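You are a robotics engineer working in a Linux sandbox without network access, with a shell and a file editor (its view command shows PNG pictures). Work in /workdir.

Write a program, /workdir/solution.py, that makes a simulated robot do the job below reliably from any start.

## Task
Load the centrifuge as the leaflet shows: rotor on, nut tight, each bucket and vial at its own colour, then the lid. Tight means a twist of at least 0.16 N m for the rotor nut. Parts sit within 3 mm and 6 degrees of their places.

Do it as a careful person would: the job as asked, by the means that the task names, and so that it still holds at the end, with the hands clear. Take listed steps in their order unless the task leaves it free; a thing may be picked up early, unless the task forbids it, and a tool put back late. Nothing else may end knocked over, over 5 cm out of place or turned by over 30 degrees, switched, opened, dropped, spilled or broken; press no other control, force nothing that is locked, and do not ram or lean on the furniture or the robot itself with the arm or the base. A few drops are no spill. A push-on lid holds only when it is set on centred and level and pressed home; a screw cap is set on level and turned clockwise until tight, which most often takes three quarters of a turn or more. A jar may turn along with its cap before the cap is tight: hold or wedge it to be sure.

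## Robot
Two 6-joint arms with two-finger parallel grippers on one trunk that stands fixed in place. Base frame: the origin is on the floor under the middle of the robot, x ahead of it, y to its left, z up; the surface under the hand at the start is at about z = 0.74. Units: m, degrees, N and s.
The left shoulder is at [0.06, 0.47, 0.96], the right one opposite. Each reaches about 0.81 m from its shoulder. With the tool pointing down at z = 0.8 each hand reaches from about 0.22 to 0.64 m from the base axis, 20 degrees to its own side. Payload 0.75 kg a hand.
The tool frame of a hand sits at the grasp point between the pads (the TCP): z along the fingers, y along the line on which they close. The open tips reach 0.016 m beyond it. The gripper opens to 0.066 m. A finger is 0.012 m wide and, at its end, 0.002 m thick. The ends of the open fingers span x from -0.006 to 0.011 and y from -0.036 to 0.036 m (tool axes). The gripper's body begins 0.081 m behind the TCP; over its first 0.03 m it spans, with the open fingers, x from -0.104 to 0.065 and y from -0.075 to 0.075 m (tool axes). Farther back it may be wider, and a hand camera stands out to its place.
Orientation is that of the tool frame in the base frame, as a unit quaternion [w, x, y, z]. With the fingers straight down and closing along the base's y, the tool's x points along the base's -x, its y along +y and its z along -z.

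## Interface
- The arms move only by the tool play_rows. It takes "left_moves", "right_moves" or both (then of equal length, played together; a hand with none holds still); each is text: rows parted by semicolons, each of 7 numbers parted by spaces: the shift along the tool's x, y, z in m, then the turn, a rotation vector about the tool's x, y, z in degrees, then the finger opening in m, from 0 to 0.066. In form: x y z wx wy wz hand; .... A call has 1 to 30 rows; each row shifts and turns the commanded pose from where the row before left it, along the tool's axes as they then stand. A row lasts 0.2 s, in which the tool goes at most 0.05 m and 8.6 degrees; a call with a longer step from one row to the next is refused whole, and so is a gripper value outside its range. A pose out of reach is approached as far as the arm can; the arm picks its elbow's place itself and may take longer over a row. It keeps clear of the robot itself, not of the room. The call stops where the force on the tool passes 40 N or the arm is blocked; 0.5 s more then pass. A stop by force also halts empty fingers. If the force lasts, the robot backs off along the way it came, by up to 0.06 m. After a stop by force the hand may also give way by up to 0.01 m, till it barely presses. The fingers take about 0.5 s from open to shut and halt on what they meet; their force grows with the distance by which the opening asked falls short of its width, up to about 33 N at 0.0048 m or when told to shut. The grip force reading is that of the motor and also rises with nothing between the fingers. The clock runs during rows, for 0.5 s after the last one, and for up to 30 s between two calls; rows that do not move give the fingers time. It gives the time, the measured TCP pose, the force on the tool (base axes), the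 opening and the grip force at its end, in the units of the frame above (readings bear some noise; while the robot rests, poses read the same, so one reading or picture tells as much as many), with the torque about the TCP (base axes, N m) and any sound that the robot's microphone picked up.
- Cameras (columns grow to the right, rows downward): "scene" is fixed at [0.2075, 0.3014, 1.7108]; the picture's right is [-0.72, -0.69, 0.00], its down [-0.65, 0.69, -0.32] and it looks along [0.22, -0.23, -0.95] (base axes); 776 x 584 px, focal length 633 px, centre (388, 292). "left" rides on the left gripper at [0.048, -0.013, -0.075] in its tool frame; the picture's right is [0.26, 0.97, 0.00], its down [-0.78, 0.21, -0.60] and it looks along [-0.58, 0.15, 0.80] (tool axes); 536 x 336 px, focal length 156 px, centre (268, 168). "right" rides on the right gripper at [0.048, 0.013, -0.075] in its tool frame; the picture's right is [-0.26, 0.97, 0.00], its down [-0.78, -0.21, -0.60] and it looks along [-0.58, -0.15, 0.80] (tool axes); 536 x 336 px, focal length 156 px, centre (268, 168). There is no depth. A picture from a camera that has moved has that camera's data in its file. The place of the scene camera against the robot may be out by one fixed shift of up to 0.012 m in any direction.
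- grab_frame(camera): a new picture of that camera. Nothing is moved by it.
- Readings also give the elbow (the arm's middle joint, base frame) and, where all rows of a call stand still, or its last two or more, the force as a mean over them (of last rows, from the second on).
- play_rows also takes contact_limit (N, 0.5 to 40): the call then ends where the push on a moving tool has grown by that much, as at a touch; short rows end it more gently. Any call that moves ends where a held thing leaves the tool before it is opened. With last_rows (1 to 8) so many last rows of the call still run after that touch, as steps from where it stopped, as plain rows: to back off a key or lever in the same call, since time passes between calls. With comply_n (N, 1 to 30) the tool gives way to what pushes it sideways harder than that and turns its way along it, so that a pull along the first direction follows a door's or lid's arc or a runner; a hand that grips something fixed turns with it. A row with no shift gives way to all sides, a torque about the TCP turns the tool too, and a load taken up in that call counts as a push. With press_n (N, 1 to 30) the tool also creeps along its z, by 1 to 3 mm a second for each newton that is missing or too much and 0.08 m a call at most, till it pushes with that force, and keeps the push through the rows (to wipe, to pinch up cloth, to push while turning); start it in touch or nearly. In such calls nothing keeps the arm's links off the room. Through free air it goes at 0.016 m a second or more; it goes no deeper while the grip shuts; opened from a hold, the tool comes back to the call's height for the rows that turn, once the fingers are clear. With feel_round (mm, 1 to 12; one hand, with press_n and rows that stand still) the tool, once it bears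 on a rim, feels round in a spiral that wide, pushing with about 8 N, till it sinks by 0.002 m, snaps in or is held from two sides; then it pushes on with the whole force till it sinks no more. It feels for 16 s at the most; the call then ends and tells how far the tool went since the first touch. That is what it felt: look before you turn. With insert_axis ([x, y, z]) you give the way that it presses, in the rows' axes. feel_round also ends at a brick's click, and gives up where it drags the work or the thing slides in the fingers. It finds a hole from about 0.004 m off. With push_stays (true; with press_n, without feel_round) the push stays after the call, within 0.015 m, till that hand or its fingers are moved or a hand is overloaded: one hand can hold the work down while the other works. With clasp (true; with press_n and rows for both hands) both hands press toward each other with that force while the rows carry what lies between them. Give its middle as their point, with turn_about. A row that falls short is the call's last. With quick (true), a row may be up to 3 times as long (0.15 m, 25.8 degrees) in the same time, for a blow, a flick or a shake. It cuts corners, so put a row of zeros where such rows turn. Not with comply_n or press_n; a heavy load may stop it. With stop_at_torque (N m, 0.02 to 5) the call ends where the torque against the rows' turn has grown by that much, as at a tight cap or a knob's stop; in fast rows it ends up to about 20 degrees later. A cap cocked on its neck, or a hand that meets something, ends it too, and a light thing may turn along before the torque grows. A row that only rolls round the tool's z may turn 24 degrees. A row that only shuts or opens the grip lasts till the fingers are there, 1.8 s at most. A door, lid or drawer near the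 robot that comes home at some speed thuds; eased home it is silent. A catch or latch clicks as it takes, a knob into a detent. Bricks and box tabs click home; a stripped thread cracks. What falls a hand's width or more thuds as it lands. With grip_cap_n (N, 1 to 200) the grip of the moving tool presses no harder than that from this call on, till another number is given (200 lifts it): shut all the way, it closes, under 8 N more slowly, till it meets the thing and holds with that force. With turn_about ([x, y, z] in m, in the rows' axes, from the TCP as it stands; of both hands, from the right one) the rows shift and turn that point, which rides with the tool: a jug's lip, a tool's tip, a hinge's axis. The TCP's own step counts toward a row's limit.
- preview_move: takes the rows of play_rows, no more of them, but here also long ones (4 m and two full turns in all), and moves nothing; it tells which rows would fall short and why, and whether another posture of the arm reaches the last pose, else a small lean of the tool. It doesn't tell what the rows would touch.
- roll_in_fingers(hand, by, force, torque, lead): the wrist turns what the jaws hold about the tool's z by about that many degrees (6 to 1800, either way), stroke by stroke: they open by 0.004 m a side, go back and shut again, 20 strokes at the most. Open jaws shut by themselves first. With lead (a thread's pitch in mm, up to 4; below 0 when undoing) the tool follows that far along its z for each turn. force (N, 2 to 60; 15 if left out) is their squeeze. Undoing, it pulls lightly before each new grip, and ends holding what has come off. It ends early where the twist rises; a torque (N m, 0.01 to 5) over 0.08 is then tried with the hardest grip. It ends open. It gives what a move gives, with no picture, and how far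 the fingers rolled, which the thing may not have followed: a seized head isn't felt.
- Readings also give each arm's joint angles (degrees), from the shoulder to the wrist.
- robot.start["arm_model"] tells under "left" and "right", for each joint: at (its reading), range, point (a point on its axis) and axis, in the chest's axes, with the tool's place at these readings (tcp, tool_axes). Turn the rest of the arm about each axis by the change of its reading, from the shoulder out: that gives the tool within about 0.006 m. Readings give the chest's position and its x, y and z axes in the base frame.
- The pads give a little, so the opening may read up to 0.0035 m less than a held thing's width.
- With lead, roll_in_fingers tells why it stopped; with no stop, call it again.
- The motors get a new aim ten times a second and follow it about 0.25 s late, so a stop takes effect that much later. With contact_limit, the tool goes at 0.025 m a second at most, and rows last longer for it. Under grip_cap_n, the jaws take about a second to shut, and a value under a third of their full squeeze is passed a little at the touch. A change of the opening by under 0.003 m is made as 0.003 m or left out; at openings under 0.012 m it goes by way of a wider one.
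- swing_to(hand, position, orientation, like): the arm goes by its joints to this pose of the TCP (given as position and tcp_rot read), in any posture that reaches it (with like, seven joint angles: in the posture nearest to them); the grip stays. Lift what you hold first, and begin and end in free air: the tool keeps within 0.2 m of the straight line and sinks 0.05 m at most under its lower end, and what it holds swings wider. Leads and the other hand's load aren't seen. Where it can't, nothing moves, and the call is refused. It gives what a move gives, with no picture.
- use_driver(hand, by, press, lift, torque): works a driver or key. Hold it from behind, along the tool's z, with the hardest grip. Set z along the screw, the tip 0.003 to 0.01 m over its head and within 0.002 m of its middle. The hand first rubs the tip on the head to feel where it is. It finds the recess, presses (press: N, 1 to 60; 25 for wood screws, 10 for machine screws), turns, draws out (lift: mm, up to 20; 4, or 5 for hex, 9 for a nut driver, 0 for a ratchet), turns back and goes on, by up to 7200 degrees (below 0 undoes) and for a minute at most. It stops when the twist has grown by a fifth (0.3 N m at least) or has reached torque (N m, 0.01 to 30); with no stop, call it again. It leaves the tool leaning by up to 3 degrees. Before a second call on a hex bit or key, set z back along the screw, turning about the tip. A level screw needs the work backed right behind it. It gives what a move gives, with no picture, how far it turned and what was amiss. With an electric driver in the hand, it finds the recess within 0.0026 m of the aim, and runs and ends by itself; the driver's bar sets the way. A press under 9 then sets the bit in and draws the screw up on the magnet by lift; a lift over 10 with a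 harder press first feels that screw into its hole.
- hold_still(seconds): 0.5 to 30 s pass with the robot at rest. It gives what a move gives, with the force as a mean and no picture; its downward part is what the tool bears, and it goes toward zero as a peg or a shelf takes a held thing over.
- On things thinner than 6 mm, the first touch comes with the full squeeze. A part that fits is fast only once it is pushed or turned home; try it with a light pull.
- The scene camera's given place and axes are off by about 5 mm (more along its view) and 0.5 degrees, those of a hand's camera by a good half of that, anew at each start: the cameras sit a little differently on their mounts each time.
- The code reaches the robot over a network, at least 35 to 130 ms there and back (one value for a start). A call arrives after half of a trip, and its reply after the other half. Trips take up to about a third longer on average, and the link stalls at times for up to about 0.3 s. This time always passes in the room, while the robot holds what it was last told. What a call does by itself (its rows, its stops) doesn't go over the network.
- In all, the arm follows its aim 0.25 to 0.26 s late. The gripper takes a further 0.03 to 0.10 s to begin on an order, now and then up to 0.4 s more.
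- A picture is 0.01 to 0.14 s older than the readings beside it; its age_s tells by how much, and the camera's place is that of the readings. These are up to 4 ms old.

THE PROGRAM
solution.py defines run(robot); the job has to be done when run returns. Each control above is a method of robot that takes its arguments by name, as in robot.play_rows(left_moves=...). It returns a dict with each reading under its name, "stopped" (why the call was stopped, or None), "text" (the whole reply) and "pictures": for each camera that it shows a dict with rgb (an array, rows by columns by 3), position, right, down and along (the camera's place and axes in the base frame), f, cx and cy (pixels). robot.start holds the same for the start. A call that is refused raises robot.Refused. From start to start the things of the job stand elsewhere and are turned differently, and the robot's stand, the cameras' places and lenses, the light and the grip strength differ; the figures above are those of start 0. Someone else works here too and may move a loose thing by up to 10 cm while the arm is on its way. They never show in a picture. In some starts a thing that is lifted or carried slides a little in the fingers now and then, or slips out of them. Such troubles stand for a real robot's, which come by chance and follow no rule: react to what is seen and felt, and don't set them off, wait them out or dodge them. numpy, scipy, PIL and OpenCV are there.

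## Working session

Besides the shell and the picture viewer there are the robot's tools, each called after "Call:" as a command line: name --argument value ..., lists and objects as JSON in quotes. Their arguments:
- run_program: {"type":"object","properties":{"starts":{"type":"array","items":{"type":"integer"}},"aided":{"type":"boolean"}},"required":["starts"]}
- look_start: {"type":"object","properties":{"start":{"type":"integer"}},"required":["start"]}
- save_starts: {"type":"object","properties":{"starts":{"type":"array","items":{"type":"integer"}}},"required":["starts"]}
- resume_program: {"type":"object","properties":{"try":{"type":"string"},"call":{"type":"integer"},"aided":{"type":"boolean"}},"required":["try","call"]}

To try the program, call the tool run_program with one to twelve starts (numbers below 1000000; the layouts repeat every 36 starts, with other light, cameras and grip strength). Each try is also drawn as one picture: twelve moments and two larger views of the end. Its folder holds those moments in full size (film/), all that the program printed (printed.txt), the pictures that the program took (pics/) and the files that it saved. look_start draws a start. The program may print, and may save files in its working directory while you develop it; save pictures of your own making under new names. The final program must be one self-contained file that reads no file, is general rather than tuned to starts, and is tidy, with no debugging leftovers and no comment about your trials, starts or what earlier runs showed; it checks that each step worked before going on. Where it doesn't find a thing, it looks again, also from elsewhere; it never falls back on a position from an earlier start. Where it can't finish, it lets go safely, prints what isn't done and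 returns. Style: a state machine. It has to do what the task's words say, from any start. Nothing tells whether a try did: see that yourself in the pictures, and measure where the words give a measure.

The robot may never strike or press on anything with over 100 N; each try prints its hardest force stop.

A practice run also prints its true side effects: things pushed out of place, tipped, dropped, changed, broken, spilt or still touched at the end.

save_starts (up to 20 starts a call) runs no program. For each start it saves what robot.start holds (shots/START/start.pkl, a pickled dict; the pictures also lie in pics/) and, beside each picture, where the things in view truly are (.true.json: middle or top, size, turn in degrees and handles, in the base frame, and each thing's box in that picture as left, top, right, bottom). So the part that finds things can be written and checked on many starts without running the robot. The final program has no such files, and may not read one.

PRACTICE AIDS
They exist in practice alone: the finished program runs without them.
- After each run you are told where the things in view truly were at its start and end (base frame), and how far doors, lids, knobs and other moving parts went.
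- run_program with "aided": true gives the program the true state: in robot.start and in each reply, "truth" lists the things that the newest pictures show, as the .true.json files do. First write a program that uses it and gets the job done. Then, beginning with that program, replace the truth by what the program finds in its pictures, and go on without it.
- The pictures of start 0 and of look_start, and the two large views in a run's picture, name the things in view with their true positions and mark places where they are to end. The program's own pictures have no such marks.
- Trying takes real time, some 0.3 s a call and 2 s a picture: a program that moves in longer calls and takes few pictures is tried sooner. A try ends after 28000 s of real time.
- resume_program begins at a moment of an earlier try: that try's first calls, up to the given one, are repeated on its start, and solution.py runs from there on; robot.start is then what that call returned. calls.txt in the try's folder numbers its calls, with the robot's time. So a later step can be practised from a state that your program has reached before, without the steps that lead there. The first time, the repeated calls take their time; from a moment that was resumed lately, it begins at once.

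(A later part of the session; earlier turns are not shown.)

View /workdir/view/b.png

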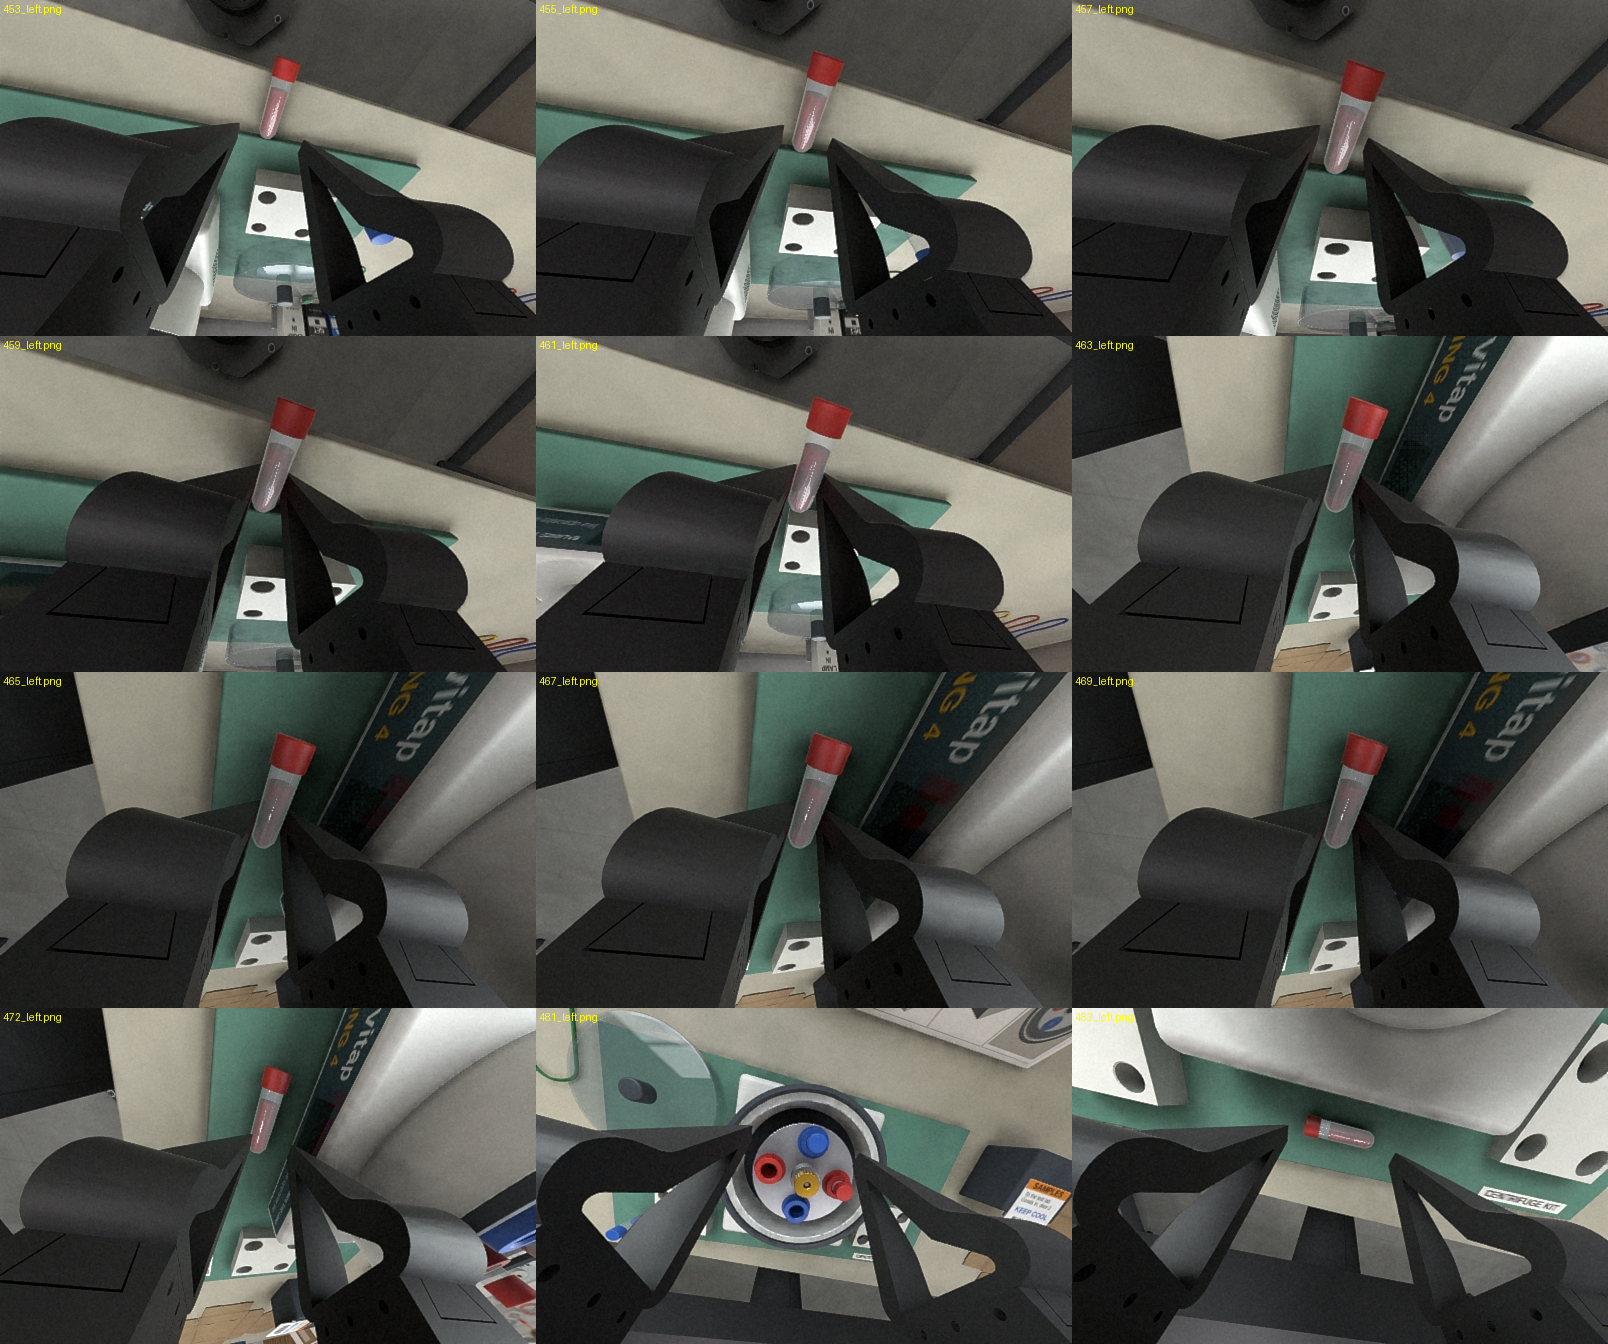

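Call:
run_program --starts '[768,769,770,771,772,773,774,775,776,777,778,779]'

```text
start 768: the program ran to its end; ended at 786 s after 485 calls; force stops 0; side effects: none; picture: runs/044_start768/film.png
truly, at the start (base frame, m): white centrifuge middle [0.482, -0.04, 0.814], turned -89.0 degrees; rotor middle [0.55, -0.239, 0.762], turned -54.0 degrees; red bucket middle [0.431, -0.2, 0.773], turned 91.0 degrees; red vial middle [0.396, 0.107, 0.78], turned 91.0 degrees; red bucket middle [0.359, -0.329, 0.773], turned -101.0 degrees; red vial middle [0.285, 0.085, 0.77], turned 122.0 degrees; blue bucket middle [0.432, -0.265, 0.773], turned 91.0 degrees; blue vial middle [0.288, 0.137, 0.77], turned -10.0 degrees; blue bucket middle [0.385, -0.172, 0.773], turned 8.0 degrees; blue vial middle [0.395, 0.159, 0.78], turned 91.0 degrees; centrifuge lid middle [0.525, 0.172, 0.778], turned 91.0 degrees; rotor nut middle [0.311, 0.198, 0.758], turned 130.0 degrees; green kit board middle [0.459, -0.04, 0.758], turned -89.0 degrees; sample label middle [0.536, -0.435, 0.815], turned -90.0 degrees; green lead middle [0.589, 0.345, 0.743]
truly, at the end (base frame, m): white centrifuge middle [0.482, -0.04, 0.814], turned -89.0 degrees; rotor middle [0.494, -0.04, 0.854], turned -87.0 degrees; red bucket middle [0.492, 0.001, 0.839], turned 124.0 degrees; red vial middle [0.492, 0.002, 0.85], turned 92.0 degrees; red bucket middle [0.496, -0.08, 0.839], turned -99.0 degrees; red vial middle [0.496, -0.081, 0.85], turned 92.0 degrees; blue bucket middle [0.454, -0.041, 0.839], turned 105.0 degrees; blue vial middle [0.535, -0.037, 0.85], turned -39.0 degrees; blue bucket middle [0.535, -0.037, 0.839], turned -31.0 degrees; blue vial middle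 [0.455, -0.041, 0.85], turned 79.0 degrees; centrifuge lid middle [0.495, -0.039, 0.883], turned 71.0 degrees; rotor nut middle [0.494, -0.04, 0.874], turned -158.0 degrees; sample label middle [0.536, -0.435, 0.815], turned -90.0 degrees; brown mailer left inner wall middle [0.415, -0.531, 0.741], turned to 0.0 degrees (shut 90.0, open 0.0); brown mailer left front ear middle [0.318, -0.605, 0.741], turned to -0.0 degrees (shut 90.0, open 0.0); brown mailer left wall top middle [0.415, -0.565, 0.741], turned to 0.0 degrees (shut 90.0, open 0.0)
truly, parts that move: brown mailer left inner wall turns from 90 (shut) to 0 (open) degrees: 0 at the start, 0 to 0 on the way, 0 at the end; brown mailer left front ear turns from 90 (shut) to 0 (open) degrees: -0 at the start, -0 to -0 on the way, -0 at the end; brown mailer left wall top turns from 90 (shut) to 0 (open) degrees: 0 at the start, 0 to 0 on the way, 0 at the end; brown mailer front wall turns from 90 (shut) to 0 (open) degrees: 0 at the start, 0 to 0 on the way, 0 at the end; brown mailer left outer wall turns from 90 (shut) to 0 (open) degrees: 0 at the start, 0 to 0 on the way, 0 at the end

start 769: the program ran to its end; ended at 911 s after 536 calls; force stops 0; side effects: none; picture: runs/044_start769/film.png
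truly, at the start (base frame, m): white centrifuge middle [0.483, 0.058, 0.814], turned -92.0 degrees; rotor middle [0.571, -0.161, 0.762], turned -37.0 degrees; red bucket middle [0.452, -0.096, 0.773], turned 120.0 degrees; red vial middle [0.348, 0.166, 0.78], turned -154.0 degrees; red bucket middle [0.322, -0.233, 0.773], turned -74.0 degrees; red vial middle [0.292, 0.225, 0.77], turned -126.0 degrees; blue bucket middle [0.421, -0.164, 0.773], turned 88.0 degrees; blue vial middle [0.328, 0.285, 0.78], turned -112.0 degrees; blue bucket middle [0.266, -0.131, 0.753], turned 104.0 degrees; blue vial middle [0.406, 0.261, 0.78], turned 88.0 degrees; centrifuge lid middle [0.56, 0.284, 0.778], turned -79.0 degrees; rotor nut middle [0.423, 0.347, 0.758], turned 144.0 degrees; green kit board middle [0.46, 0.059, 0.758], turned -92.0 degrees; sample label middle [0.536, -0.335, 0.815], turned -90.0 degrees
truly, at the end (base frame, m): white centrifuge middle [0.483, 0.058, 0.814], turned -92.0 degrees; rotor middle [0.495, 0.058, 0.854], turned 88.0 degrees; red bucket middle [0.497, 0.098, 0.839], turned -40.0 degrees; red vial middle [0.493, 0.017, 0.85], turned -174.0 degrees; red bucket middle [0.494, 0.017, 0.839], turned 16.0 degrees; red vial middle [0.497, 0.097, 0.85], turned -126.0 degrees; blue bucket middle [0.535, 0.056, 0.839], turned 129.0 degrees; blue vial middle [0.456, 0.059, 0.85], turned -122.0 degrees; blue bucket middle [0.456, 0.059, 0.839], turned -25.0 degrees; blue vial middle [0.535, 0.055, 0.85], turned 58.0 degrees; centrifuge lid middle [0.496, 0.057, 0.883], turned -100.0 degrees; rotor nut middle [0.495, 0.058, 0.874], turned 114.0 degrees; brown mailer left front ear middle [0.318, -0.505, 0.741], turned to -0.0 degrees (shut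 90.0, open 0.0); brown mailer left wall top middle [0.415, -0.465, 0.741], turned to 0.0 degrees (shut 90.0, open 0.0); brown mailer left inner wall middle [0.415, -0.431, 0.741], turned to 0.0 degrees (shut 90.0, open 0.0); brown mailer left outer wall middle [0.415, -0.5, 0.741], turned to 0.0 degrees (shut 90.0, open 0.0)
truly, parts that move: brown mailer left front ear turns from 90 (shut) to 0 (open) degrees: -0 at the start, -0 to -0 on the way, -0 at the end; brown mailer left wall top turns from 90 (shut) to 0 (open) degrees: 0 at the start, 0 to 0 on the way, 0 at the end; brown mailer left inner wall turns from 90 (shut) to 0 (open) degrees: 0 at the start, 0 to 0 on the way, 0 at the end; brown mailer left outer wall turns from 90 (shut) to 0 (open) degrees: 0 at the start, 0 to 0 on the way, 0 at the end; brown mailer front wall turns from 90 (shut) to 0 (open) degrees: 0 at the start, 0 to 0 on the way, 0 at the end; brown mailer right front ear turns from 90 (shut) to 0 (open) degrees: -0 at the start, -0 to -0 on the way, -0 at the end

start 770: the program ran to its end; ended at 727 s after 426 calls; force stops 0; side effects: none; picture: runs/044_start770/film.png
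truly, at the start (base frame, m): white centrifuge middle [0.467, 0.05, 0.814], turned -90.0 degrees; rotor middle [0.554, -0.154, 0.762], turned -42.0 degrees; red bucket middle [0.415, -0.11, 0.773], turned 90.0 degrees; red vial middle [0.402, 0.176, 0.78], turned 11.0 degrees; red bucket middle [0.315, -0.19, 0.773], turned -153.0 degrees; red vial middle [0.309, 0.214, 0.78], turned 105.0 degrees; blue bucket middle [0.411, -0.247, 0.773], turned -44.0 degrees; blue vial middle [0.333, 0.25, 0.78], turned 90.0 degrees; blue bucket middle [0.293, -0.096, 0.773], turned 153.0 degrees; blue vial middle [0.383, 0.25, 0.78], turned 90.0 degrees; centrifuge lid middle [0.607, 0.283, 0.776], turned -65.0 degrees; rotor nut middle [0.355, 0.344, 0.758], turned 149.0 degrees; green kit board middle [0.445, 0.05, 0.758], turned -90.0 degrees; sample label middle [0.536, -0.335, 0.815], turned -90.0 degrees; green lead middle [0.589, 0.445, 0.743]
truly, at the end (base frame, m): white centrifuge middle [0.468, 0.05, 0.814], turned -90.0 degrees; rotor middle [0.48, 0.05, 0.854], turned -91.0 degrees; red bucket middle [0.479, 0.011, 0.839], turned 89.0 degrees; red vial middle [0.478, 0.011, 0.85], turned 0.0 degrees; red bucket middle [0.481, 0.09, 0.839], turned -134.0 degrees; red vial middle [0.481, 0.09, 0.85], turned 115.0 degrees; blue bucket middle [0.44, 0.052, 0.839], turned -5.0 degrees; blue vial middle [0.44, 0.051, 0.85], turned 79.0 degrees; blue bucket middle [0.52, 0.05, 0.839], turned -159.0 degrees; blue vial middle [0.52, 0.05, 0.85], turned 110.0 degrees; centrifuge lid middle [0.481, 0.05, 0.883], turned -115.0 degrees; rotor nut middle [0.48, 0.05, 0.874], turned 179.0 degrees; brown mailer left front ear middle [0.318, -0.505, 0.741], turned to -0.0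 degrees (shut 90.0, open 0.0); brown mailer left wall top middle [0.415, -0.465, 0.741], turned to 0.0 degrees (shut 90.0, open 0.0); brown mailer left outer wall middle [0.415, -0.5, 0.741], turned to 0.0 degrees (shut 90.0, open 0.0); brown mailer left inner wall middle [0.415, -0.431, 0.741], turned to 0.0 degrees (shut 90.0, open 0.0)
truly, parts that move: brown mailer left front ear turns from 90 (shut) to 0 (open) degrees: -0 at the start, -0 to -0 on the way, -0 at the end; brown mailer left wall top turns from 90 (shut) to 0 (open) degrees: 0 at the start, 0 to 0 on the way, 0 at the end; brown mailer left inner wall turns from 90 (shut) to 0 (open) degrees: 0 at the start, 0 to 0 on the way, 0 at the end; brown mailer left outer wall turns from 90 (shut) to 0 (open) degrees: 0 at the start, 0 to 0 on the way, 0 at the end; brown mailer front wall turns from 90 (shut) to 0 (open) degrees: 0 at the start, 0 to 0 on the way, 0 at the end

start 771: the program ran to its end; ended at 913 s after 520 calls; force stops 0; side effects: none; picture: runs/044_start771/film.png
truly, at the start (base frame, m): white centrifuge middle [0.458, 0.051, 0.814], turned -86.0 degrees; rotor middle [0.551, -0.163, 0.762], turned -4.0 degrees; red bucket middle [0.415, -0.112, 0.773], turned 94.0 degrees; red vial middle [0.384, 0.174, 0.78], turned 50.0 degrees; red bucket middle [0.368, -0.227, 0.773], turned -90.0 degrees; red vial middle [0.286, 0.222, 0.78], turned -156.0 degrees; blue bucket middle [0.42, -0.177, 0.773], turned 94.0 degrees; blue vial middle [0.263, 0.307, 0.78], turned -136.0 degrees; blue bucket middle [0.322, -0.134, 0.773], turned -3.0 degrees; blue vial middle [0.358, 0.276, 0.78], turned -121.0 degrees; centrifuge lid middle [0.49, 0.265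, 0.778], turned 94.0 degrees; rotor nut middle [0.328, 0.352, 0.752], turned -132.0 degrees; green kit board middle [0.435, 0.05, 0.758], turned -86.0 degrees; sample label middle [0.486, -0.335, 0.815], turned -90.0 degrees; green lead middle [0.539, 0.445, 0.743]
truly, at the end (base frame, m): white centrifuge middle [0.458, 0.051, 0.814], turned -86.0 degrees; rotor middle [0.47, 0.053, 0.854], turned 94.0 degrees; red bucket middle [0.472, 0.013, 0.839], turned 105.0 degrees; red vial middle [0.472, 0.014, 0.85], turned 50.0 degrees; red bucket middle [0.466, 0.093, 0.839], turned -77.0 degrees; red vial middle [0.466, 0.094, 0.85], turned -156.0 degrees; blue bucket middle [0.429, 0.05, 0.839], turned 103.0 degrees; blue vial middle [0.429, 0.05, 0.85], turned -44.0 degrees; blue bucket middle [0.51, 0.055, 0.839], turned 61.0 degrees; blue vial middle [0.509, 0.054, 0.85], turned -131.0 degrees; centrifuge lid middle [0.471, 0.053, 0.883], turned 80.0 degrees; rotor nut middle [0.47, 0.052, 0.874], turned -150.0 degrees; brown mailer left front ear middle [0.268, -0.505, 0.741], turned to -0.0 degrees (shut 90.0, open 0.0); brown mailer left wall top middle [0.365, -0.465, 0.741], turned to 0.0 degrees (shut 90.0, open 0.0); brown mailer left outer wall middle [0.365, -0.5, 0.741], turned to 0.0 degrees (shut 90.0, open 0.0); brown mailer left inner wall middle [0.365, -0.431, 0.741], turned to 0.0 degrees (shut 90.0, open 0.0)
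truly, parts that move: brown mailer left front ear turns from 90 (shut) to 0 (open) degrees: -0 at the start, -0 to -0 on the way, -0 at the end; brown mailer left wall top turns from 90 (shut) to 0 (open) degrees: 0 at the start, 0 to 0 on the way, 0 at the end; brown mailer left inner wall turns from 90 (shut) to 0 (open) degrees: 0 at the start, 0 to 0 on the way, 0 at the end; brown mailer left outer wall turns from 90 (shut) to 0 (open) degrees: 0 at the start, 0 to 0 on the way, 0 at the end; brown mailer left lid wing turns from 90 (shut) to 0 (open) degrees: 0 at the start, 0 to 0 on the way, 0 at the end; brown mailer front wall turns from 90 (shut) to 0 (open) degrees: 0 at the start, 0 to 0 on the way, 0 at the end; brown mailer left back ear turns from 90 (shut) to 0 (open) degrees: 0 at the start, 0 to 0 on the way, 0 at the end

start 772: the program ran to its end; ended at 856 s after 532 calls; force stops 0; side effects: none; picture: runs/044_start772/film.png
truly, at the start (base frame, m): white centrifuge middle [0.523, 0.109, 0.814], turned -85.0 degrees; rotor middle [0.629, -0.109, 0.762], turned 120.0 degrees; red bucket middle [0.485, -0.055, 0.773], turned 95.0 degrees; red vial middle [0.426, 0.249, 0.78], turned 95.0 degrees; red bucket middle [0.41, -0.196, 0.773], turned 154.0 degrees; red vial middle [0.349, 0.227, 0.78], turned 53.0 degrees; blue bucket middle [0.491, -0.15, 0.773], turned 70.0 degrees; blue vial middle [0.339, 0.284, 0.78], turned 1.0 degrees; blue bucket middle [0.361, -0.053, 0.773], turned 47.0 degrees; blue vial middle [0.422, 0.301, 0.78], turned 95.0 degrees; centrifuge lid middle [0.585, 0.344, 0.778], turned -164.0 degrees; rotor nut middle [0.367, 0.394, 0.758], turned 149.0 degrees; green kit board middle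 [0.501, 0.107, 0.758], turned -85.0 degrees; sample label middle [0.586, -0.285, 0.815], turned -90.0 degrees
truly, at the end (base frame, m): white centrifuge middle [0.523, 0.109, 0.814], turned -85.0 degrees; rotor middle [0.536, 0.11, 0.854], turned 95.0 degrees; red bucket middle [0.54, 0.071, 0.839], turned 45.0 degrees; red vial middle [0.54, 0.071, 0.85], turned 75.0 degrees; red bucket middle [0.532, 0.151, 0.839], turned 164.0 degrees; red vial middle [0.531, 0.151, 0.85], turned 53.0 degrees; blue bucket middle [0.496, 0.107, 0.839], turned 100.0 degrees; blue vial middle [0.496, 0.107, 0.85], turned 1.0 degrees; blue bucket middle [0.575, 0.113, 0.839], turned 86.0 degrees; blue vial middle [0.575, 0.113, 0.85], turned 65.0 degrees; centrifuge lid middle [0.536, 0.11, 0.883], turned 177.0 degrees; rotor nut middle [0.536, 0.11, 0.874], turned 139.0 degrees; brown mailer left front ear middle [0.368, -0.455, 0.741], turned to -0.0 degrees (shut 90.0, open 0.0); brown mailer front wall middle [0.367, -0.59, 0.741], turned to 0.0 degrees (shut 90.0, open 0.0); brown mailer left outer wall middle [0.465, -0.45, 0.741], turned to 0.0 degrees (shut 90.0, open 0.0); brown mailer left wall top middle [0.465, -0.415, 0.741], turned to 0.0 degrees (shut 90.0, open 0.0)
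truly, parts that move: brown mailer left front ear turns from 90 (shut) to 0 (open) degrees: -0 at the start, -0 to -0 on the way, -0 at the end; brown mailer front wall turns from 90 (shut) to 0 (open) degrees: 0 at the start, 0 to 0 on the way, 0 at the end; brown mailer left outer wall turns from 90 (shut) to 0 (open) degrees: 0 at the start, 0 to 0 on the way, 0 at the end; brown mailer left wall top turns from 90 (shut) to 0 (open) degrees: 0 at the start, 0 to 0 on the way, 0 at the end; brown mailer left inner wall turns from 90 (shut) to 0 (open) degrees: 0 at the start, 0 to 0 on the way, 0 at the end; brown mailer left back ear turns from 90 (shut) to 0 (open) degrees: 0 at the start, 0 to 0 on the way, 0 at the end
Not done: the rotor nut was not felt to be tight.

start 773: the program ran to its end; ended at 672 s after 436 calls; force stops 0; side effects: none; picture: runs/044_start773/film.png
truly, at the start (base frame, m): white centrifuge middle [0.496, 0.194, 0.814], turned -90.0 degrees; rotor middle [0.563, -0.005, 0.762], turned -55.0 degrees; red bucket middle [0.445, 0.034, 0.773], turned 90.0 degrees; red vial middle [0.411, 0.342, 0.78], turned 90.0 degrees; red bucket middle [0.327, -0.09, 0.773], turned -39.0 degrees; red vial middle [0.361, 0.341, 0.78], turned 90.0 degrees; blue bucket middle [0.409, -0.061, 0.773], turned -143.0 degrees; blue vial middle [0.299, 0.363, 0.77], turned 136.0 degrees; blue bucket middle [0.334, 0.051, 0.773], turned -57.0 degrees; blue vial middle [0.41, 0.394, 0.78], turned 90.0 degrees; centrifuge lid middle [0.54, 0.406, 0.778], turned 90.0 degrees; rotor nut middle [0.333, 0.458, 0.758], turned -105.0 degrees; green kit board middle [0.474, 0.194, 0.758], turned -90.0 degrees; sample label middle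 [0.536, -0.235, 0.815], turned -90.0 degrees; label feeder middle [0.571, -0.235, 0.777], turned -90.0 degrees; brown mailer left inner wall middle [0.415, -0.331, 0.741], turned to 0.0 degrees (shut 90.0, open 0.0)
truly, at the end (base frame, m): white centrifuge middle [0.496, 0.195, 0.814], turned -89.0 degrees; rotor middle [0.509, 0.195, 0.854], turned -90.0 degrees; red bucket middle [0.509, 0.156, 0.839], turned 79.0 degrees; red vial middle [0.509, 0.156, 0.85], turned 70.0 degrees; red bucket middle [0.508, 0.236, 0.839], turned -22.0 degrees; red vial middle [0.508, 0.235, 0.85], turned 79.0 degrees; blue bucket middle [0.469, 0.195, 0.839], turned -114.0 degrees; blue vial middle [0.469, 0.195, 0.85], turned 126.0 degrees; blue bucket middle [0.549, 0.196, 0.839], turned -28.0 degrees; blue vial middle [0.55, 0.195, 0.85], turned 70.0 degrees; centrifuge lid middle [0.51, 0.194, 0.883], turned 70.0 degrees; rotor nut middle [0.509, 0.195, 0.874], turned 135.0 degrees; brown mailer right front ear middle [0.318, -0.675, 0.741], turned to -0.0 degrees (shut 90.0, open 0.0); brown mailer front wall middle [0.317, -0.54, 0.741], turned to 0.0 degrees (shut 90.0, open 0.0); brown mailer right outer wall middle [0.415, -0.68, 0.741], turned to 0.0 degrees (shut 90.0, open 0.0); brown mailer right wall top middle [0.415, -0.715, 0.741], turned to 0.0 degrees (shut 90.0, open 0.0)
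truly, parts that move: brown mailer left inner wall turns from 90 (shut) to 0 (open) degrees: 0 at the start, 0 to 0 on the way, 0 at the end; brown mailer left front ear turns from 90 (shut) to 0 (open) degrees: -0 at the start, -0 to -0 on the way, -0 at the end; brown mailer front wall turns from 90 (shut) to 0 (open) degrees: 0 at the start, 0 to 0 on the way, 0 at the end; brown mailer left outer wall turns from 90 (shut) to 0 (open) degrees: 0 at the start, 0 to 0 on the way, 0 at the end; brown mailer right front ear turns from 90 (shut) to 0 (open) degrees: -0 at the start, -0 to -0 on the way, -0 at the end; brown mailer right outer wall turns from 90 (shut) to 0 (open) degrees: 0 at the start, 0 to 0 on the way, 0 at the end; brown mailer left wall top turns from 90 (shut) to 0 (open) degrees: 0 at the start, 0 to 0 on the way, 0 at the end; brown mailer right wall top turns from 90 (shut) to 0 (open) degrees: 0 at the start, 0 to 0 on the way, 0 at the end

start 774: the program ran to its end; ended at 737 s after 448 calls; force stops 0; side effects: none; picture: runs/044_start774/film.png
truly, at the start (base frame, m): white centrifuge middle [0.456, 0.156, 0.814], turned -85.0 degrees; rotor middle [0.537, -0.038, 0.762], turned -50.0 degrees; red bucket middle [0.416, -0.008, 0.773], turned 95.0 degrees; red vial middle [0.359, 0.296, 0.78], turned 95.0 degrees; red bucket middle [0.36, -0.078, 0.773], turned 95.0 degrees; red vial middle [0.29, 0.266, 0.78], turned 151.0 degrees; blue bucket middle [0.421, -0.073, 0.773], turned 95.0 degrees; blue vial middle [0.285, 0.364, 0.78], turned 175.0 degrees; blue bucket middle [0.354, -0.013, 0.773], turned 95.0 degrees; blue vial middle [0.315, 0.441, 0.78], turned -144.0 degrees; centrifuge lid middle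 [0.484, 0.37, 0.778], turned 95.0 degrees; rotor nut middle [0.265, 0.454, 0.748], turned 90.0 degrees; green kit board middle [0.433, 0.154, 0.758], turned -85.0 degrees; green lead middle [0.539, 0.545, 0.743]; sample label middle [0.486, -0.235, 0.815], turned -90.0 degrees; green plug middle [0.655, 0.519, 0.747], turned -90.0 degrees
truly, at the end (base frame, m): white centrifuge middle [0.456, 0.156, 0.814], turned -85.0 degrees; rotor middle [0.468, 0.157, 0.854], turned -86.0 degrees; red bucket middle [0.47, 0.118, 0.839], turned 75.0 degrees; red vial middle [0.47, 0.118, 0.85], turned 74.0 degrees; red bucket middle [0.465, 0.197, 0.839], turned 124.0 degrees; red vial middle [0.465, 0.197, 0.85], turned 161.0 degrees; blue bucket middle [0.428, 0.154, 0.839], turned 115.0 degrees; blue vial middle [0.428, 0.154, 0.85], turned 155.0 degrees; blue bucket middle [0.508, 0.159, 0.839], turned 114.0 degrees; blue vial middle [0.509, 0.159, 0.85], turned -174.0 degrees; centrifuge lid middle [0.47, 0.156, 0.883], turned 74.0 degrees; rotor nut middle [0.468, 0.157, 0.874], turned -140.0 degrees; brown mailer right front ear middle [0.268, -0.675, 0.741], turned to -0.0 degrees (shut 90.0, open 0.0); brown mailer front wall middle [0.267, -0.54, 0.741], turned to 0.0 degrees (shut 90.0, open 0.0); brown mailer right outer wall middle [0.365, -0.68, 0.741], turned to 0.0 degrees (shut 90.0, open 0.0); brown mailer right wall top middle [0.365, -0.715, 0.741], turned to 0.0 degrees (shut 90.0, open 0.0)
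truly, parts that move: brown mailer left front ear turns from 90 (shut) to 0 (open) degrees: -0 at the start, -0 to -0 on the way, -0 at the end; brown mailer front wall turns from 90 (shut) to 0 (open) degrees: 0 at the start, 0 to 0 on the way, 0 at the end; brown mailer left outer wall turns from 90 (shut) to 0 (open) degrees: 0 at the start, 0 to 0 on the way, 0 at the end; brown mailer left inner wall turns from 90 (shut) to 0 (open) degrees: 0 at the start, 0 to 0 on the way, 0 at the end; brown mailer left wall top turns from 90 (shut) to 0 (open) degrees: 0 at the start, 0 to 0 on the way, 0 at the end; brown mailer back wall turns from 90 (shut) to 0 (open) degrees: -0 at the start, -0 to -0 on the way, -0 at the end; brown mailer right outer wall turns from 90 (shut) to 0 (open) degrees: 0 at the start, 0 to 0 on the way, 0 at the end; brown mailer right wall top turns from 90 (shut) to 0 (open) degrees: 0 at the start, 0 to 0 on the way, 0 at the end

start 775: the program ran to its end; ended at 1038 s after 559 calls; force stops 0; side effects: none; picture: runs/044_start775/film.png
truly, at the start (base frame, m): white centrifuge middle [0.452, -0.092, 0.814], turned -86.0 degrees; rotor middle [0.531, -0.287, 0.762], turned -51.0 degrees; red bucket middle [0.41, -0.255, 0.773], turned 94.0 degrees; red vial middle [0.405, 0.05, 0.759], turned 138.0 degrees; red bucket middle [0.289, -0.378, 0.773], turned -79.0 degrees; red vial middle [0.373, 0.012, 0.758], turned -84.0 degrees; blue bucket middle [0.401, -0.391, 0.773], turned 154.0 degrees; blue vial middle [0.318, 0.133, 0.78], turned -81.0 degrees; blue bucket middle [0.306, -0.268, 0.773], turned 129.0 degrees; blue vial middle [0.386, 0.122, 0.78], turned -78.0 degrees; centrifuge lid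 middle [0.517, 0.116, 0.778], turned -175.0 degrees; rotor nut middle [0.34, 0.199, 0.758], turned -131.0 degrees; sample label middle [0.486, -0.485, 0.815], turned -90.0 degrees; green kit board middle [0.43, -0.093, 0.758], turned -86.0 degrees; label feeder middle [0.521, -0.485, 0.777], turned -90.0 degrees; green lead middle [0.539, 0.295, 0.743]
truly, at the end (base frame, m): white centrifuge middle [0.452, -0.092, 0.814], turned -86.0 degrees; rotor middle [0.465, -0.091, 0.854], turned -88.0 degrees; red bucket middle [0.463, -0.052, 0.839], turned 126.0 degrees; red vial middle [0.467, -0.131, 0.85], turned -143.0 degrees; red bucket middle [0.467, -0.131, 0.839], turned 2.0 degrees; red vial middle [0.462, -0.052, 0.85], turned 153.0 degrees; blue bucket middle [0.505, -0.089, 0.839], turned 172.0 degrees; blue vial middle [0.506, -0.089, 0.85], turned -110.0 degrees; blue bucket middle [0.425, -0.093, 0.839], turned 118.0 degrees; blue vial middle [0.425, -0.093, 0.85], turned -97.0 degrees; centrifuge lid middle [0.466, -0.092, 0.883], turned 145.0 degrees; rotor nut middle [0.465, -0.091, 0.874], turned -81.0 degrees; sample label middle [0.486, -0.485, 0.815], turned -90.0 degrees; brown mailer left inner wall middle [0.365, -0.581, 0.741], turned to 0.0 degrees (shut 90.0, open 0.0); brown mailer left wall top middle [0.365, -0.615, 0.741], turned to 0.0 degrees (shut 90.0, open 0.0); label feeder middle [0.521, -0.485, 0.777], turned -90.0 degrees
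truly, parts that move: brown mailer left inner wall turns from 90 (shut) to 0 (open) degrees: 0 at the start, 0 to 0 on the way, 0 at the end; brown mailer left wall top turns from 90 (shut) to 0 (open) degrees: 0 at the start, 0 to 0 on the way, 0 at the end; brown mailer left front ear turns from 90 (shut) to 0 (open) degrees: -0 at the start, -0 to -0 on the way, -0 at the end; brown mailer front wall turns from 90 (shut) to 0 (open) degrees: 0 at the start, 0 to 0 on the way, 0 at the end; brown mailer left outer wall turns from 90 (shut) to 0 (open) degrees: 0 at the start, 0 to 0 on the way, 0 at the end

start 776: the program ran to its end; ended at 714 s after 455 calls; force stops 0; side effects: none; picture: runs/044_start776/film.png
truly, at the start (base frame, m): white centrifuge middle [0.489, 0.066, 0.814], turned -94.0 degrees; rotor middle [0.597, -0.161, 0.762], turned 142.0 degrees; red bucket middle [0.458, -0.118, 0.773], turned 83.0 degrees; red vial middle [0.415, 0.219, 0.78], turned 86.0 degrees; red bucket middle [0.36, -0.151, 0.773], turned 86.0 degrees; red vial middle [0.328, 0.209, 0.78], turned 98.0 degrees; blue bucket middle [0.423, -0.225, 0.773], turned 10.0 degrees; blue vial middle [0.348, 0.322, 0.78], turned 113.0 degrees; blue bucket middle [0.306, -0.084, 0.773], turned 132.0 degrees; blue vial middle [0.419, 0.271, 0.78], turned 86.0 degrees; centrifuge lid middle [0.549, 0.273, 0.778], turned 86.0 degrees; rotor nut middle [0.431, 0.348, 0.758], turned 85.0 degrees; green kit board middle [0.467, 0.067, 0.758], turned -94.0 degrees; green lead middle [0.589, 0.445, 0.743]; sample label middle [0.536, -0.335, 0.815], turned -90.0 degrees
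truly, at the end (base frame, m): white centrifuge middle [0.489, 0.066, 0.814], turned -94.0 degrees; rotor middle [0.502, 0.065, 0.854], turned -94.0 degrees; red bucket middle [0.5, 0.025, 0.839], turned 75.0 degrees; red vial middle [0.5, 0.026, 0.85], turned 70.0 degrees; red bucket middle [0.504, 0.105, 0.839], turned 104.0 degrees; red vial middle [0.505, 0.104, 0.85], turned 100.0 degrees; blue bucket middle [0.463, 0.068, 0.839], turned 105.0 degrees; blue vial middle [0.463, 0.067, 0.85], turned 92.0 degrees; blue bucket middle [0.542, 0.062, 0.839], turned 171.0 degrees; blue vial middle [0.542, 0.062, 0.85], turned 86.0 degrees; centrifuge lid middle [0.503, 0.064, 0.883], turned 66.0 degrees; rotor nut middle [0.502, 0.065, 0.874], turned 66.0 degrees; brown mailer left front ear middle [0.318, -0.505, 0.741], turned to -0.0 degrees (shut 90.0, open 0.0); brown mailer left wall top middle [0.415, -0.465, 0.741], turned to 0.0 degrees (shut 90.0, open 0.0); brown mailer left inner wall middle [0.415, -0.431, 0.741], turned to 0.0 degrees (shut 90.0, open 0.0); brown mailer left outer wall middle [0.415, -0.5, 0.741], turned to 0.0 degrees (shut 90.0, open 0.0)
truly, parts that move: brown mailer left front ear turns from 90 (shut) to 0 (open) degrees: -0 at the start, -0 to -0 on the way, -0 at the end; brown mailer left wall top turns from 90 (shut) to 0 (open) degrees: 0 at the start, 0 to 0 on the way, 0 at the end; brown mailer left inner wall turns from 90 (shut) to 0 (open) degrees: 0 at the start, 0 to 0 on the way, 0 at the end; brown mailer left outer wall turns from 90 (shut) to 0 (open) degrees: 0 at the start, 0 to 0 on the way, 0 at the end; brown mailer left back ear turns from 90 (shut) to 0 (open) degrees: 0 at the start, 0 to 0 on the way,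 0 at the end

start 777: the program ran to its end; ended at 792 s after 460 calls; force stops 0; side effects: none; picture: runs/044_start777/film.png
truly, at the start (base frame, m): white centrifuge middle [0.493, 0.067, 0.814], turned -94.0 degrees; rotor middle [0.544, -0.137, 0.762], turned -59.0 degrees; red bucket middle [0.43, -0.089, 0.773], turned 86.0 degrees; red vial middle [0.474, 0.218, 0.78], turned 35.0 degrees; red bucket middle [0.296, -0.18, 0.773], turned 157.0 degrees; red vial middle [0.357, 0.188, 0.78], turned 73.0 degrees; blue bucket middle [0.391, -0.216, 0.773], turned 57.0 degrees; blue vial middle [0.366, 0.313, 0.78], turned 137.0 degrees; blue bucket middle [0.37, -0.055, 0.773], turned -70.0 degrees; blue vial middle [0.475, 0.316, 0.78], turned 73.0 degrees; centrifuge lid middle [0.615, 0.293, 0.777], turned -2.0 degrees; rotor nut middle [0.365, 0.363, 0.758], turned -88.0 degrees; green kit board middle [0.471, 0.069, 0.758], turned -94.0 degrees; sample label middle [0.536, -0.335, 0.815], turned -90.0 degrees; label feeder middle [0.571, -0.335, 0.777], turned -90.0 degrees; brown mailer left inner wall middle [0.415, -0.431, 0.741], turned to 0.0 degrees (shut 90.0, open 0.0)
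truly, at the end (base frame, m): white centrifuge middle [0.493, 0.067, 0.814], turned -94.0 degrees; rotor middle [0.506, 0.066, 0.854], turned -95.0 degrees; red bucket middle [0.502, 0.027, 0.839], turned 68.0 degrees; red vial middle [0.503, 0.028, 0.85], turned 18.0 degrees; red bucket middle [0.509, 0.107, 0.839], turned -175.0 degrees; red vial middle [0.51, 0.107, 0.85], turned 83.0 degrees; blue bucket middle [0.466, 0.069, 0.839], turned -5.0 degrees; blue vial middle [0.466, 0.069, 0.85], turned 118.0 degrees; blue bucket middle [0.545, 0.063, 0.839], turned -75.0 degrees; blue vial middle [0.545, 0.064, 0.85], turned 53.0 degrees; centrifuge lid middle [0.507, 0.066, 0.883], turned -62.0 degrees; rotor nut middle [0.506, 0.066, 0.874], turned -72.0 degrees; brown mailer left front ear middle [0.318, -0.505, 0.741], turned to -0.0 degrees (shut 90.0, open 0.0); brown mailer left wall top middle [0.415, -0.465, 0.741], turned to 0.0 degrees (shut 90.0, open 0.0); brown mailer left inner wall middle [0.415, -0.431, 0.741], turned to 0.0 degrees (shut 90.0, open 0.0); brown mailer left outer wall middle [0.415, -0.5, 0.741], turned to 0.0 degrees (shut 90.0, open 0.0)
truly, parts that move: brown mailer left inner wall turns from 90 (shut) to 0 (open) degrees: 0 at the start, 0 to 0 on the way, 0 at the end; brown mailer left front ear turns from 90 (shut) to 0 (open) degrees: -0 at the start, -0 to -0 on the way, -0 at the end; brown mailer left wall top turns from 90 (shut) to 0 (open) degrees: 0 at the start, 0 to 0 on the way, 0 at the end; brown mailer left outer wall turns from 90 (shut) to 0 (open) degrees: 0 at the start, 0 to 0 on the way, 0 at the end; brown mailer front wall turns from 90 (shut) to 0 (open) degrees: 0 at the start, 0 to 0 on the way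, 0 at the end; brown mailer left lid wing turns from 90 (shut) to 0 (open) degrees: 0 at the start, 0 to 0 on the way, 0 at the end

start 778: the program ran to its end; ended at 729 s after 434 calls; force stops 0; side effects: none; picture: runs/044_start778/film.png
truly, at the start (base frame, m): white centrifuge middle [0.457, 0.154, 0.814], turned -91.0 degrees; rotor middle [0.572, -0.038, 0.762], turned 9.0 degrees; red bucket middle [0.401, -0.004, 0.773], turned 89.0 degrees; red vial middle [0.376, 0.304, 0.78], turned 89.0 degrees; red bucket middle [0.286, -0.09, 0.773], turned 138.0 degrees; red vial middle [0.309, 0.262, 0.78], turned -96.0 degrees; blue bucket middle [0.394, -0.13, 0.773], turned -175.0 degrees; blue vial middle [0.268, 0.333, 0.77], turned -176.0 degrees; blue bucket middle [0.304, 0.059, 0.773], turned -17.0 degrees; blue vial middle [0.377, 0.356, 0.78], turned 89.0 degrees; centrifuge lid middle [0.507, 0.364, 0.778], turned 89.0 degrees; rotor nut middle [0.301, 0.414, 0.758], turned -25.0 degrees; green kit board middle [0.434, 0.155, 0.758], turned -91.0 degrees; sample label middle [0.536, -0.235, 0.815], turned -90.0 degrees; label feeder middle [0.571, -0.235, 0.777], turned -90.0 degrees; brown mailer left inner wall middle [0.415, -0.331, 0.741], turned to 0.0 degrees (shut 90.0, open 0.0)
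truly, at the end (base frame, m): white centrifuge middle [0.457, 0.155, 0.814], turned -91.0 degrees; rotor middle [0.469, 0.155, 0.854], turned 91.0 degrees; red bucket middle [0.469, 0.115, 0.839], turned 80.0 degrees; red vial middle [0.469, 0.196, 0.85], turned 88.0 degrees; red bucket middle [0.469, 0.195, 0.839], turned 170.0 degrees; red vial middle [0.469, 0.116, 0.85], turned -97.0 degrees; blue bucket middle [0.43, 0.154, 0.839], turned -133.0 degrees; blue vial middle [0.43, 0.155, 0.85], turned 174.0 degrees; blue bucket middle [0.509, 0.156, 0.839], turned 12.0 degrees; blue vial middle [0.509, 0.156, 0.85], turned 79.0 degrees; centrifuge lid middle [0.47, 0.154, 0.883], turned 59.0 degrees; rotor nut middle [0.469, 0.154, 0.874], turned -161.0 degrees; brown mailer right front ear middle [0.319, -0.675, 0.741], turned to -0.0 degrees (shut 90.0, open 0.0); brown mailer front wall middle [0.317, -0.54, 0.741], turned to 0.0 degrees (shut 90.0, open 0.0); brown mailer right outer wall middle [0.415, -0.68, 0.741], turned to 0.0 degrees (shut 90.0, open 0.0); brown mailer right wall top middle [0.415, -0.715, 0.741], turned to 0.0 degrees (shut 90.0, open 0.0)
truly, parts that move: brown mailer left inner wall turns from 90 (shut) to 0 (open) degrees: 0 at the start, 0 to 0 on the way, 0 at the end; brown mailer left front ear turns from 90 (shut) to 0 (open) degrees: -0 at the start, -0 to -0 on the way, -0 at the end; brown mailer front wall turns from 90 (shut) to 0 (open) degrees: 0 at the start, 0 to 0 on the way, 0 at the end; brown mailer left outer wall turns from 90 (shut) to 0 (open) degrees: 0 at the start, 0 to 0 on the way, 0 at the end; brown mailer left wall top turns from 90 (shut) to 0 (open) degrees: 0 at the start, 0 to 0 on the way, 0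 at the end; brown mailer left back ear turns from 90 (shut) to 0 (open) degrees: 0 at the start, 0 to 0 on the way, 0 at the end; brown mailer right outer wall turns from 90 (shut) to 0 (open) degrees: 0 at the start, 0 to 0 on the way, 0 at the end; brown mailer right inner wall turns from 90 (shut) to 0 (open) degrees: 0 at the start, 0 to 0 on the way, 0 at the end

start 779: the program ran to its end; ended at 1233 s after 842 calls; force stops 0; side effects: none; picture: runs/044_start779/film.png
truly, at the start (base frame, m): white centrifuge middle [0.61, -0.042, 0.814], turned -89.0 degrees; rotor middle [0.679, -0.241, 0.762], turned -54.0 degrees; red bucket middle [0.56, -0.203, 0.773], turned 91.0 degrees; red vial middle [0.516, 0.081, 0.78], turned -173.0 degrees; red bucket middle [0.456, -0.321, 0.773], turned -125.0 degrees; red vial middle [0.41, 0.116, 0.77], turned 103.0 degrees; blue bucket middle [0.562, -0.268, 0.773], turned 91.0 degrees; blue vial middle [0.393, 0.188, 0.748], turned 86.0 degrees; blue bucket middle [0.468, -0.171, 0.773], turned 86.0 degrees; blue vial middle [0.522, 0.156, 0.78], turned 91.0 degrees; centrifuge lid middle [0.649, 0.19, 0.778], turned 175.0 degrees; rotor nut middle [0.43, 0.237, 0.758], turned -18.0 degrees; green kit board middle [0.587, -0.043, 0.758], turned -89.0 degrees
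truly, at the end (base frame, m): white centrifuge middle [0.61, -0.043, 0.814], turned -89.0 degrees; rotor middle [0.622, -0.043, 0.854], turned -86.0 degrees; red bucket middle [0.625, -0.083, 0.839], turned 79.0 degrees; red vial middle [0.625, -0.083, 0.85], turned 177.0 degrees; red bucket middle [0.619, -0.004, 0.839], turned -120.0 degrees; red vial middle [0.618, -0.003, 0.85], turned 71.0 degrees; blue bucket middle [0.583, -0.045, 0.839], turned 123.0 degrees; blue vial middle [0.583, -0.045, 0.85], turned 157.0 degrees; blue bucket middle [0.662, -0.04, 0.839], turned 175.0 degrees; blue vial middle [0.662, -0.04, 0.85], turned 97.0 degrees; centrifuge lid middle [0.624, -0.042, 0.883], turned -165.0 degrees; rotor nut middle [0.622, -0.042, 0.874], turned -37.0 degrees; brown mailer left front ear middle [0.418, -0.605, 0.741], turned to -0.0 degrees (shut 90.0, open 0.0); brown mailer left inner wall middle [0.515, -0.531, 0.741], turned to 0.0 degrees (shut 90.0, open 0.0); brown mailer left wall top middle [0.515, -0.565, 0.741], turned to 0.0 degrees (shut 90.0, open 0.0); brown mailer left outer wall middle [0.515, -0.6, 0.741], turned to 0.0 degrees (shut 90.0, open 0.0)
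truly, parts that move: brown mailer left front ear turns from 90 (shut) to 0 (open) degrees: -0 at the start, -0 to -0 on the way, -0 at the end; brown mailer left inner wall turns from 90 (shut) to 0 (open) degrees: 0 at the start, 0 to 0 on the way, 0 at the end; brown mailer left wall top turns from 90 (shut) to 0 (open) degrees: 0 at the start, 0 to 0 on the way, 0 at the end; brown mailer left outer wall turns from 90 (shut) to 0 (open) degrees: 0 at the start, 0 to 0 on the way, 0 at the end; brown mailer front wall turns from 90 (shut) to 0 (open) degrees: 0 at the start, 0 to 0 on the way, 0 at the end; brown mailer right front ear turns from 90 (shut) to 0 (open) degrees: -0 at the start, -0 to -0 on the way, -0 at the end
```

```bash
cd /workdir && for d in runs/044_start7*; do echo "== $d swings $(grep swing_to $d/calls.txt | awk '{print $1}' | tr '\n' ' ')"; cat $d/printed.txt | head -20; done; cat exp/harness.py; ls exp; cat tools/brief.sh
```

```text
== runs/044_start768 swings 1 2 232 233 
== runs/044_start769 swings 1 2 215 216 
== runs/044_start770 swings 1 2 188 189 
== runs/044_start771 swings 1 2 202 203 312 313 487 488 
== runs/044_start772 swings 1 2 256 257 
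Not done: the rotor nut was not felt to be tight.
== runs/044_start773 swings 1 2 200 201 
== runs/044_start774 swings 1 2 216 217 
== runs/044_start775 swings 1 2 42 43 50 51 60 61 229 230 
== runs/044_start776 swings 1 2 218 219 
== runs/044_start777 swings 1 2 227 228 
== runs/044_start778 swings 1 2 197 198 
== runs/044_start779 swings 1 2 526 527 
import pickle,io,base64,zlib,builtins,traceback,time
np.set_printoptions(precision=1, suppress=True, linewidth=200)
MOST_SETBACKS=6; MAXREAL=3400
class Rec:
    def __init__(s, robot):
        s._r, s.start, s.Refused = robot, robot.start, robot.Refused
        s.f = open('log.pkl', 'wb'); pickle.dump(('start', {}, robot.start), s.f); s.n = 0; s.real=0; s.t0=time.time(); s.last = robot.start
    def __getattr__(s, name):
        def call(**k):
            t0=time.time()
            if t0-s.t0>MAXREAL: raise KeyboardInterrupt
            try: r = getattr(s._r, name)(**k)
            except s.Refused as e: tr('REFUSED',name,str(e)[:300]); raise
            s.n += 1; s.real+=time.time()-t0
            if 'time' in r: s.last = r
            if name!='grab_frame':
                r2={a:b for a,b in r.items() if a!='pictures'}
                odd=[(a,b) for a,b in r.items() if not a.startswith(('left_','right_','chest')) and a not in('text','pictures','truth','time') and b and 'joints allow' not in a and a!='stops so far']
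                if odd: tr('   !!',str(odd)[:300])
            else: r2=r
            pickle.dump((name, k, r2, s.n), s.f); s.f.flush(); return r
        return call
VIEWS=open('views.pkl','wb'); TRACE=open('trace.txt','w'); REC=None
def tr(*a): builtins.print('%3d'%(REC.n if REC else 0),*a,file=TRACE,flush=True)
def desc(bs): return [(type(b).__name__,getattr(b,'colour',None),b.T,getattr(b,'opening',None)) for b in bs]
def dbg(v,bodies,tag=''):
    pickle.dump(dict(n=REC.n,tag=tag,T=v.T,bodies=desc(bodies),blockers=desc(v.blockers)),VIEWS); VIEWS.flush()
def ck(obj):
    class P(pickle.Pickler):
        def persistent_id(s,o):
            if o is REC: return 'robot'
            if isinstance(o,type) and o.__module__==Kit.__module__: return 'cls:'+o.__name__
            if o is Transfer: return 'cls:Transfer'
    with open('ck_%d.pkl'%REC.n,'wb') as f: P(f).dump((REC.n,obj))
Part.__getstate__=lambda s:{**s.__dict__,'views':[]}
def unck():
    class U(pickle.Unpickler):
        def persistent_load(s,i): return REC if i=='robot' else globals()[i[4:]]
    REC.n,obj=U(io.BytesIO(zlib.decompress(base64.b64decode(CK)))).load(); return obj
def mm(x): return str(np.round(np.array(x)*1000,1))
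def pp(p): return '%s%s t%.0f d%.0f'%(p,(p.middle*1000).round(),tilt(p.T)/DEG,p.detail)
def around(cls,name):
    def deco(f):
        orig=getattr(cls,name); setattr(cls,name,lambda s,*a,**k:f(orig,s,*a,**k))
    return deco
FITS=[]
_align=align
def align(*a,**k): f=_align(*a,**k); FITS.append(f); return f
@around(Arm,'read')
def _(o,a,r):
    o(a,r); a.force,a.torque=np.array(r[a.side+'_ft_force']),np.array(r[a.side+'_ft_torque'])
@around(Cell,'look')
def _(o,c,a,part=None,cov=None):
    t0=a.tool; p0=part.T if part else None; del FITS[:]
    try: v,seen=o(c,a,part,cov)
    except Setback: tr('  look FAILED',['%d/%d'%(f.hits[0],f.samples[0]) for f in FITS]); raise
    f=FITS[-1]; e=gap(t0,a.tool)
    s='  look%s %d/%d d'%('2'*(len(FITS)>1),f.hits[0],f.samples[0])+mm(e[:3])+'%.1f'%(norm(e[3:])/DEG)
    if part: s+=' %s %d/%d '%(part.kind,f.hits[1],f.samples[1])+mm(f.step[6:9])+'%.1f'%(norm(f.step[9:])/DEG)+' z%.1f'%(part.T[2,3]*1000)
    tr(s); dbg(v,[c.kit]+[p for p in (part,) if p]); return v,seen
@around(Cell,'look_in_hand')
def _(o,c,a,v):
    h0,k0=c.in_hand,c.as_taken; del FITS[:]; o(c,a,v); e=gap(c.as_taken,c.in_hand)
    s='    held '+' '.join('%d/%d'%(f.hits[1],f.samples[1]) for f in FITS)+mm(e[:3])+str(e[3:]/DEG)
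    if k0 is not c.as_taken: e=gap(k0,c.as_taken); s+=' SLID'+mm(e[:3])+str(e[3:]/DEG)
    if JOB.state in('insert','set_down'): s+=' off'+mm(gap(JOB.target(),c.held.T)[:3])+'t%.1f'%(tilt(c.held.T)/DEG)
    tr(s); T=c.held.T; c.held.T=v.T@inverse(a.mount)@c.in_hand; dbg(v,[c.kit,c.held]+([JOB.slot.carrier.part] if JOB.slot.carrier and JOB.state=='insert' else [])); c.held.T=T
@around(Cell,'take_stock')
def _(o,c,v,*a):
    old=list(c.parts); o(c,v,*a)
    tr('  stock -',[pp(p) for p in old if p not in c.parts and not any(str(q)==str(p) and norm(q.middle-p.middle)<.004 and abs(tilt(p.T)-tilt(q.T))<.15 for q in c.parts)],
       '+',[pp(p) for p in c.parts if p not in old and not any(str(q)==str(p) and norm(q.middle-p.middle)<.004 and abs(tilt(p.T)-tilt(q.T))<.15 for q in old)])
    dbg(v,[c.kit]+c.parts)
@around(Arm,'move')
def _(o,a,*P,**k):
    o(a,*P,**k); e=gap(P[-1],a.tool); tr('  move err' if k.get('free',True) else '  STAB err',mm(e[:3]),'%.1f'%(norm(e[3:])/DEG),'F',a.force,'tq%.2f'%a.torque[2],'op%.1f'%(a.opening*1000))
def state(name):
    @around(Job,name)
    def _(o,j):
        j.state=name
        if name in('choose','insert'): ck(j)
        tr('==',name,'t%.0f'%REC.last['time'],pp(j.part) if name in('approach','check') else '')
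        if name=='approach':
            g=j.transfer; tr('  plan',g.arm.side,'lean %.0f cost %.1f op%.0f'%(np.arcsin(-g.hold[2,0])/DEG,g.cost,g.opening*1000),mm(g.target[:3,3]),g.height,g.final)
        try: return o(j)
        except (Setback,REC.Refused) as e: tr('SETBACK',e); raise
for n in 'survey review search choose approach grasp set_down insert release check tighten recover put_aside put_back finish'.split(): state(n)
def resume(j):
    return getattr(j,j.state)
def run(robot):
    global REC,JOB
    REC=Rec(robot); JOB=unck() if CK else Job(REC)
    if CK:
        first=resume(JOB); survey=JOB.survey
        def once(): del JOB.survey; return first()
        JOB.survey=once
    try: JOB.run()
    except KeyboardInterrupt: tr('CUT'); builtins.print('cut')
    except Exception: tr(traceback.format_exc()); builtins.print(traceback.format_exc()[-600:])
    tr('END real %.0f of %.0f'%(REC.real,time.time()-REC.t0),JOB.setbacks)
e1.py
e2.py
e3.py
e4.py
e5.py
e6.py
e7.py
e8.py
e9.py
flip.py
harness.py
nut.py
prev.py
rotor_on.py
#!/bin/bash
# brief.sh 026 : setbacks and oddities of a batch
cd /workdir/tools
for r in $(ls ../runs | grep "^$1"); do python sum.py $r | grep -E '^#|!!|TIGHTEN|END|CUT|Error| \[.*\]  ?\+|look2' | sed 's/slid\[[^]]*\]\[[^]]*\]/s/g; s/stopped in row . (.* hand): //' | cut -c1-${2:-230}; done
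```

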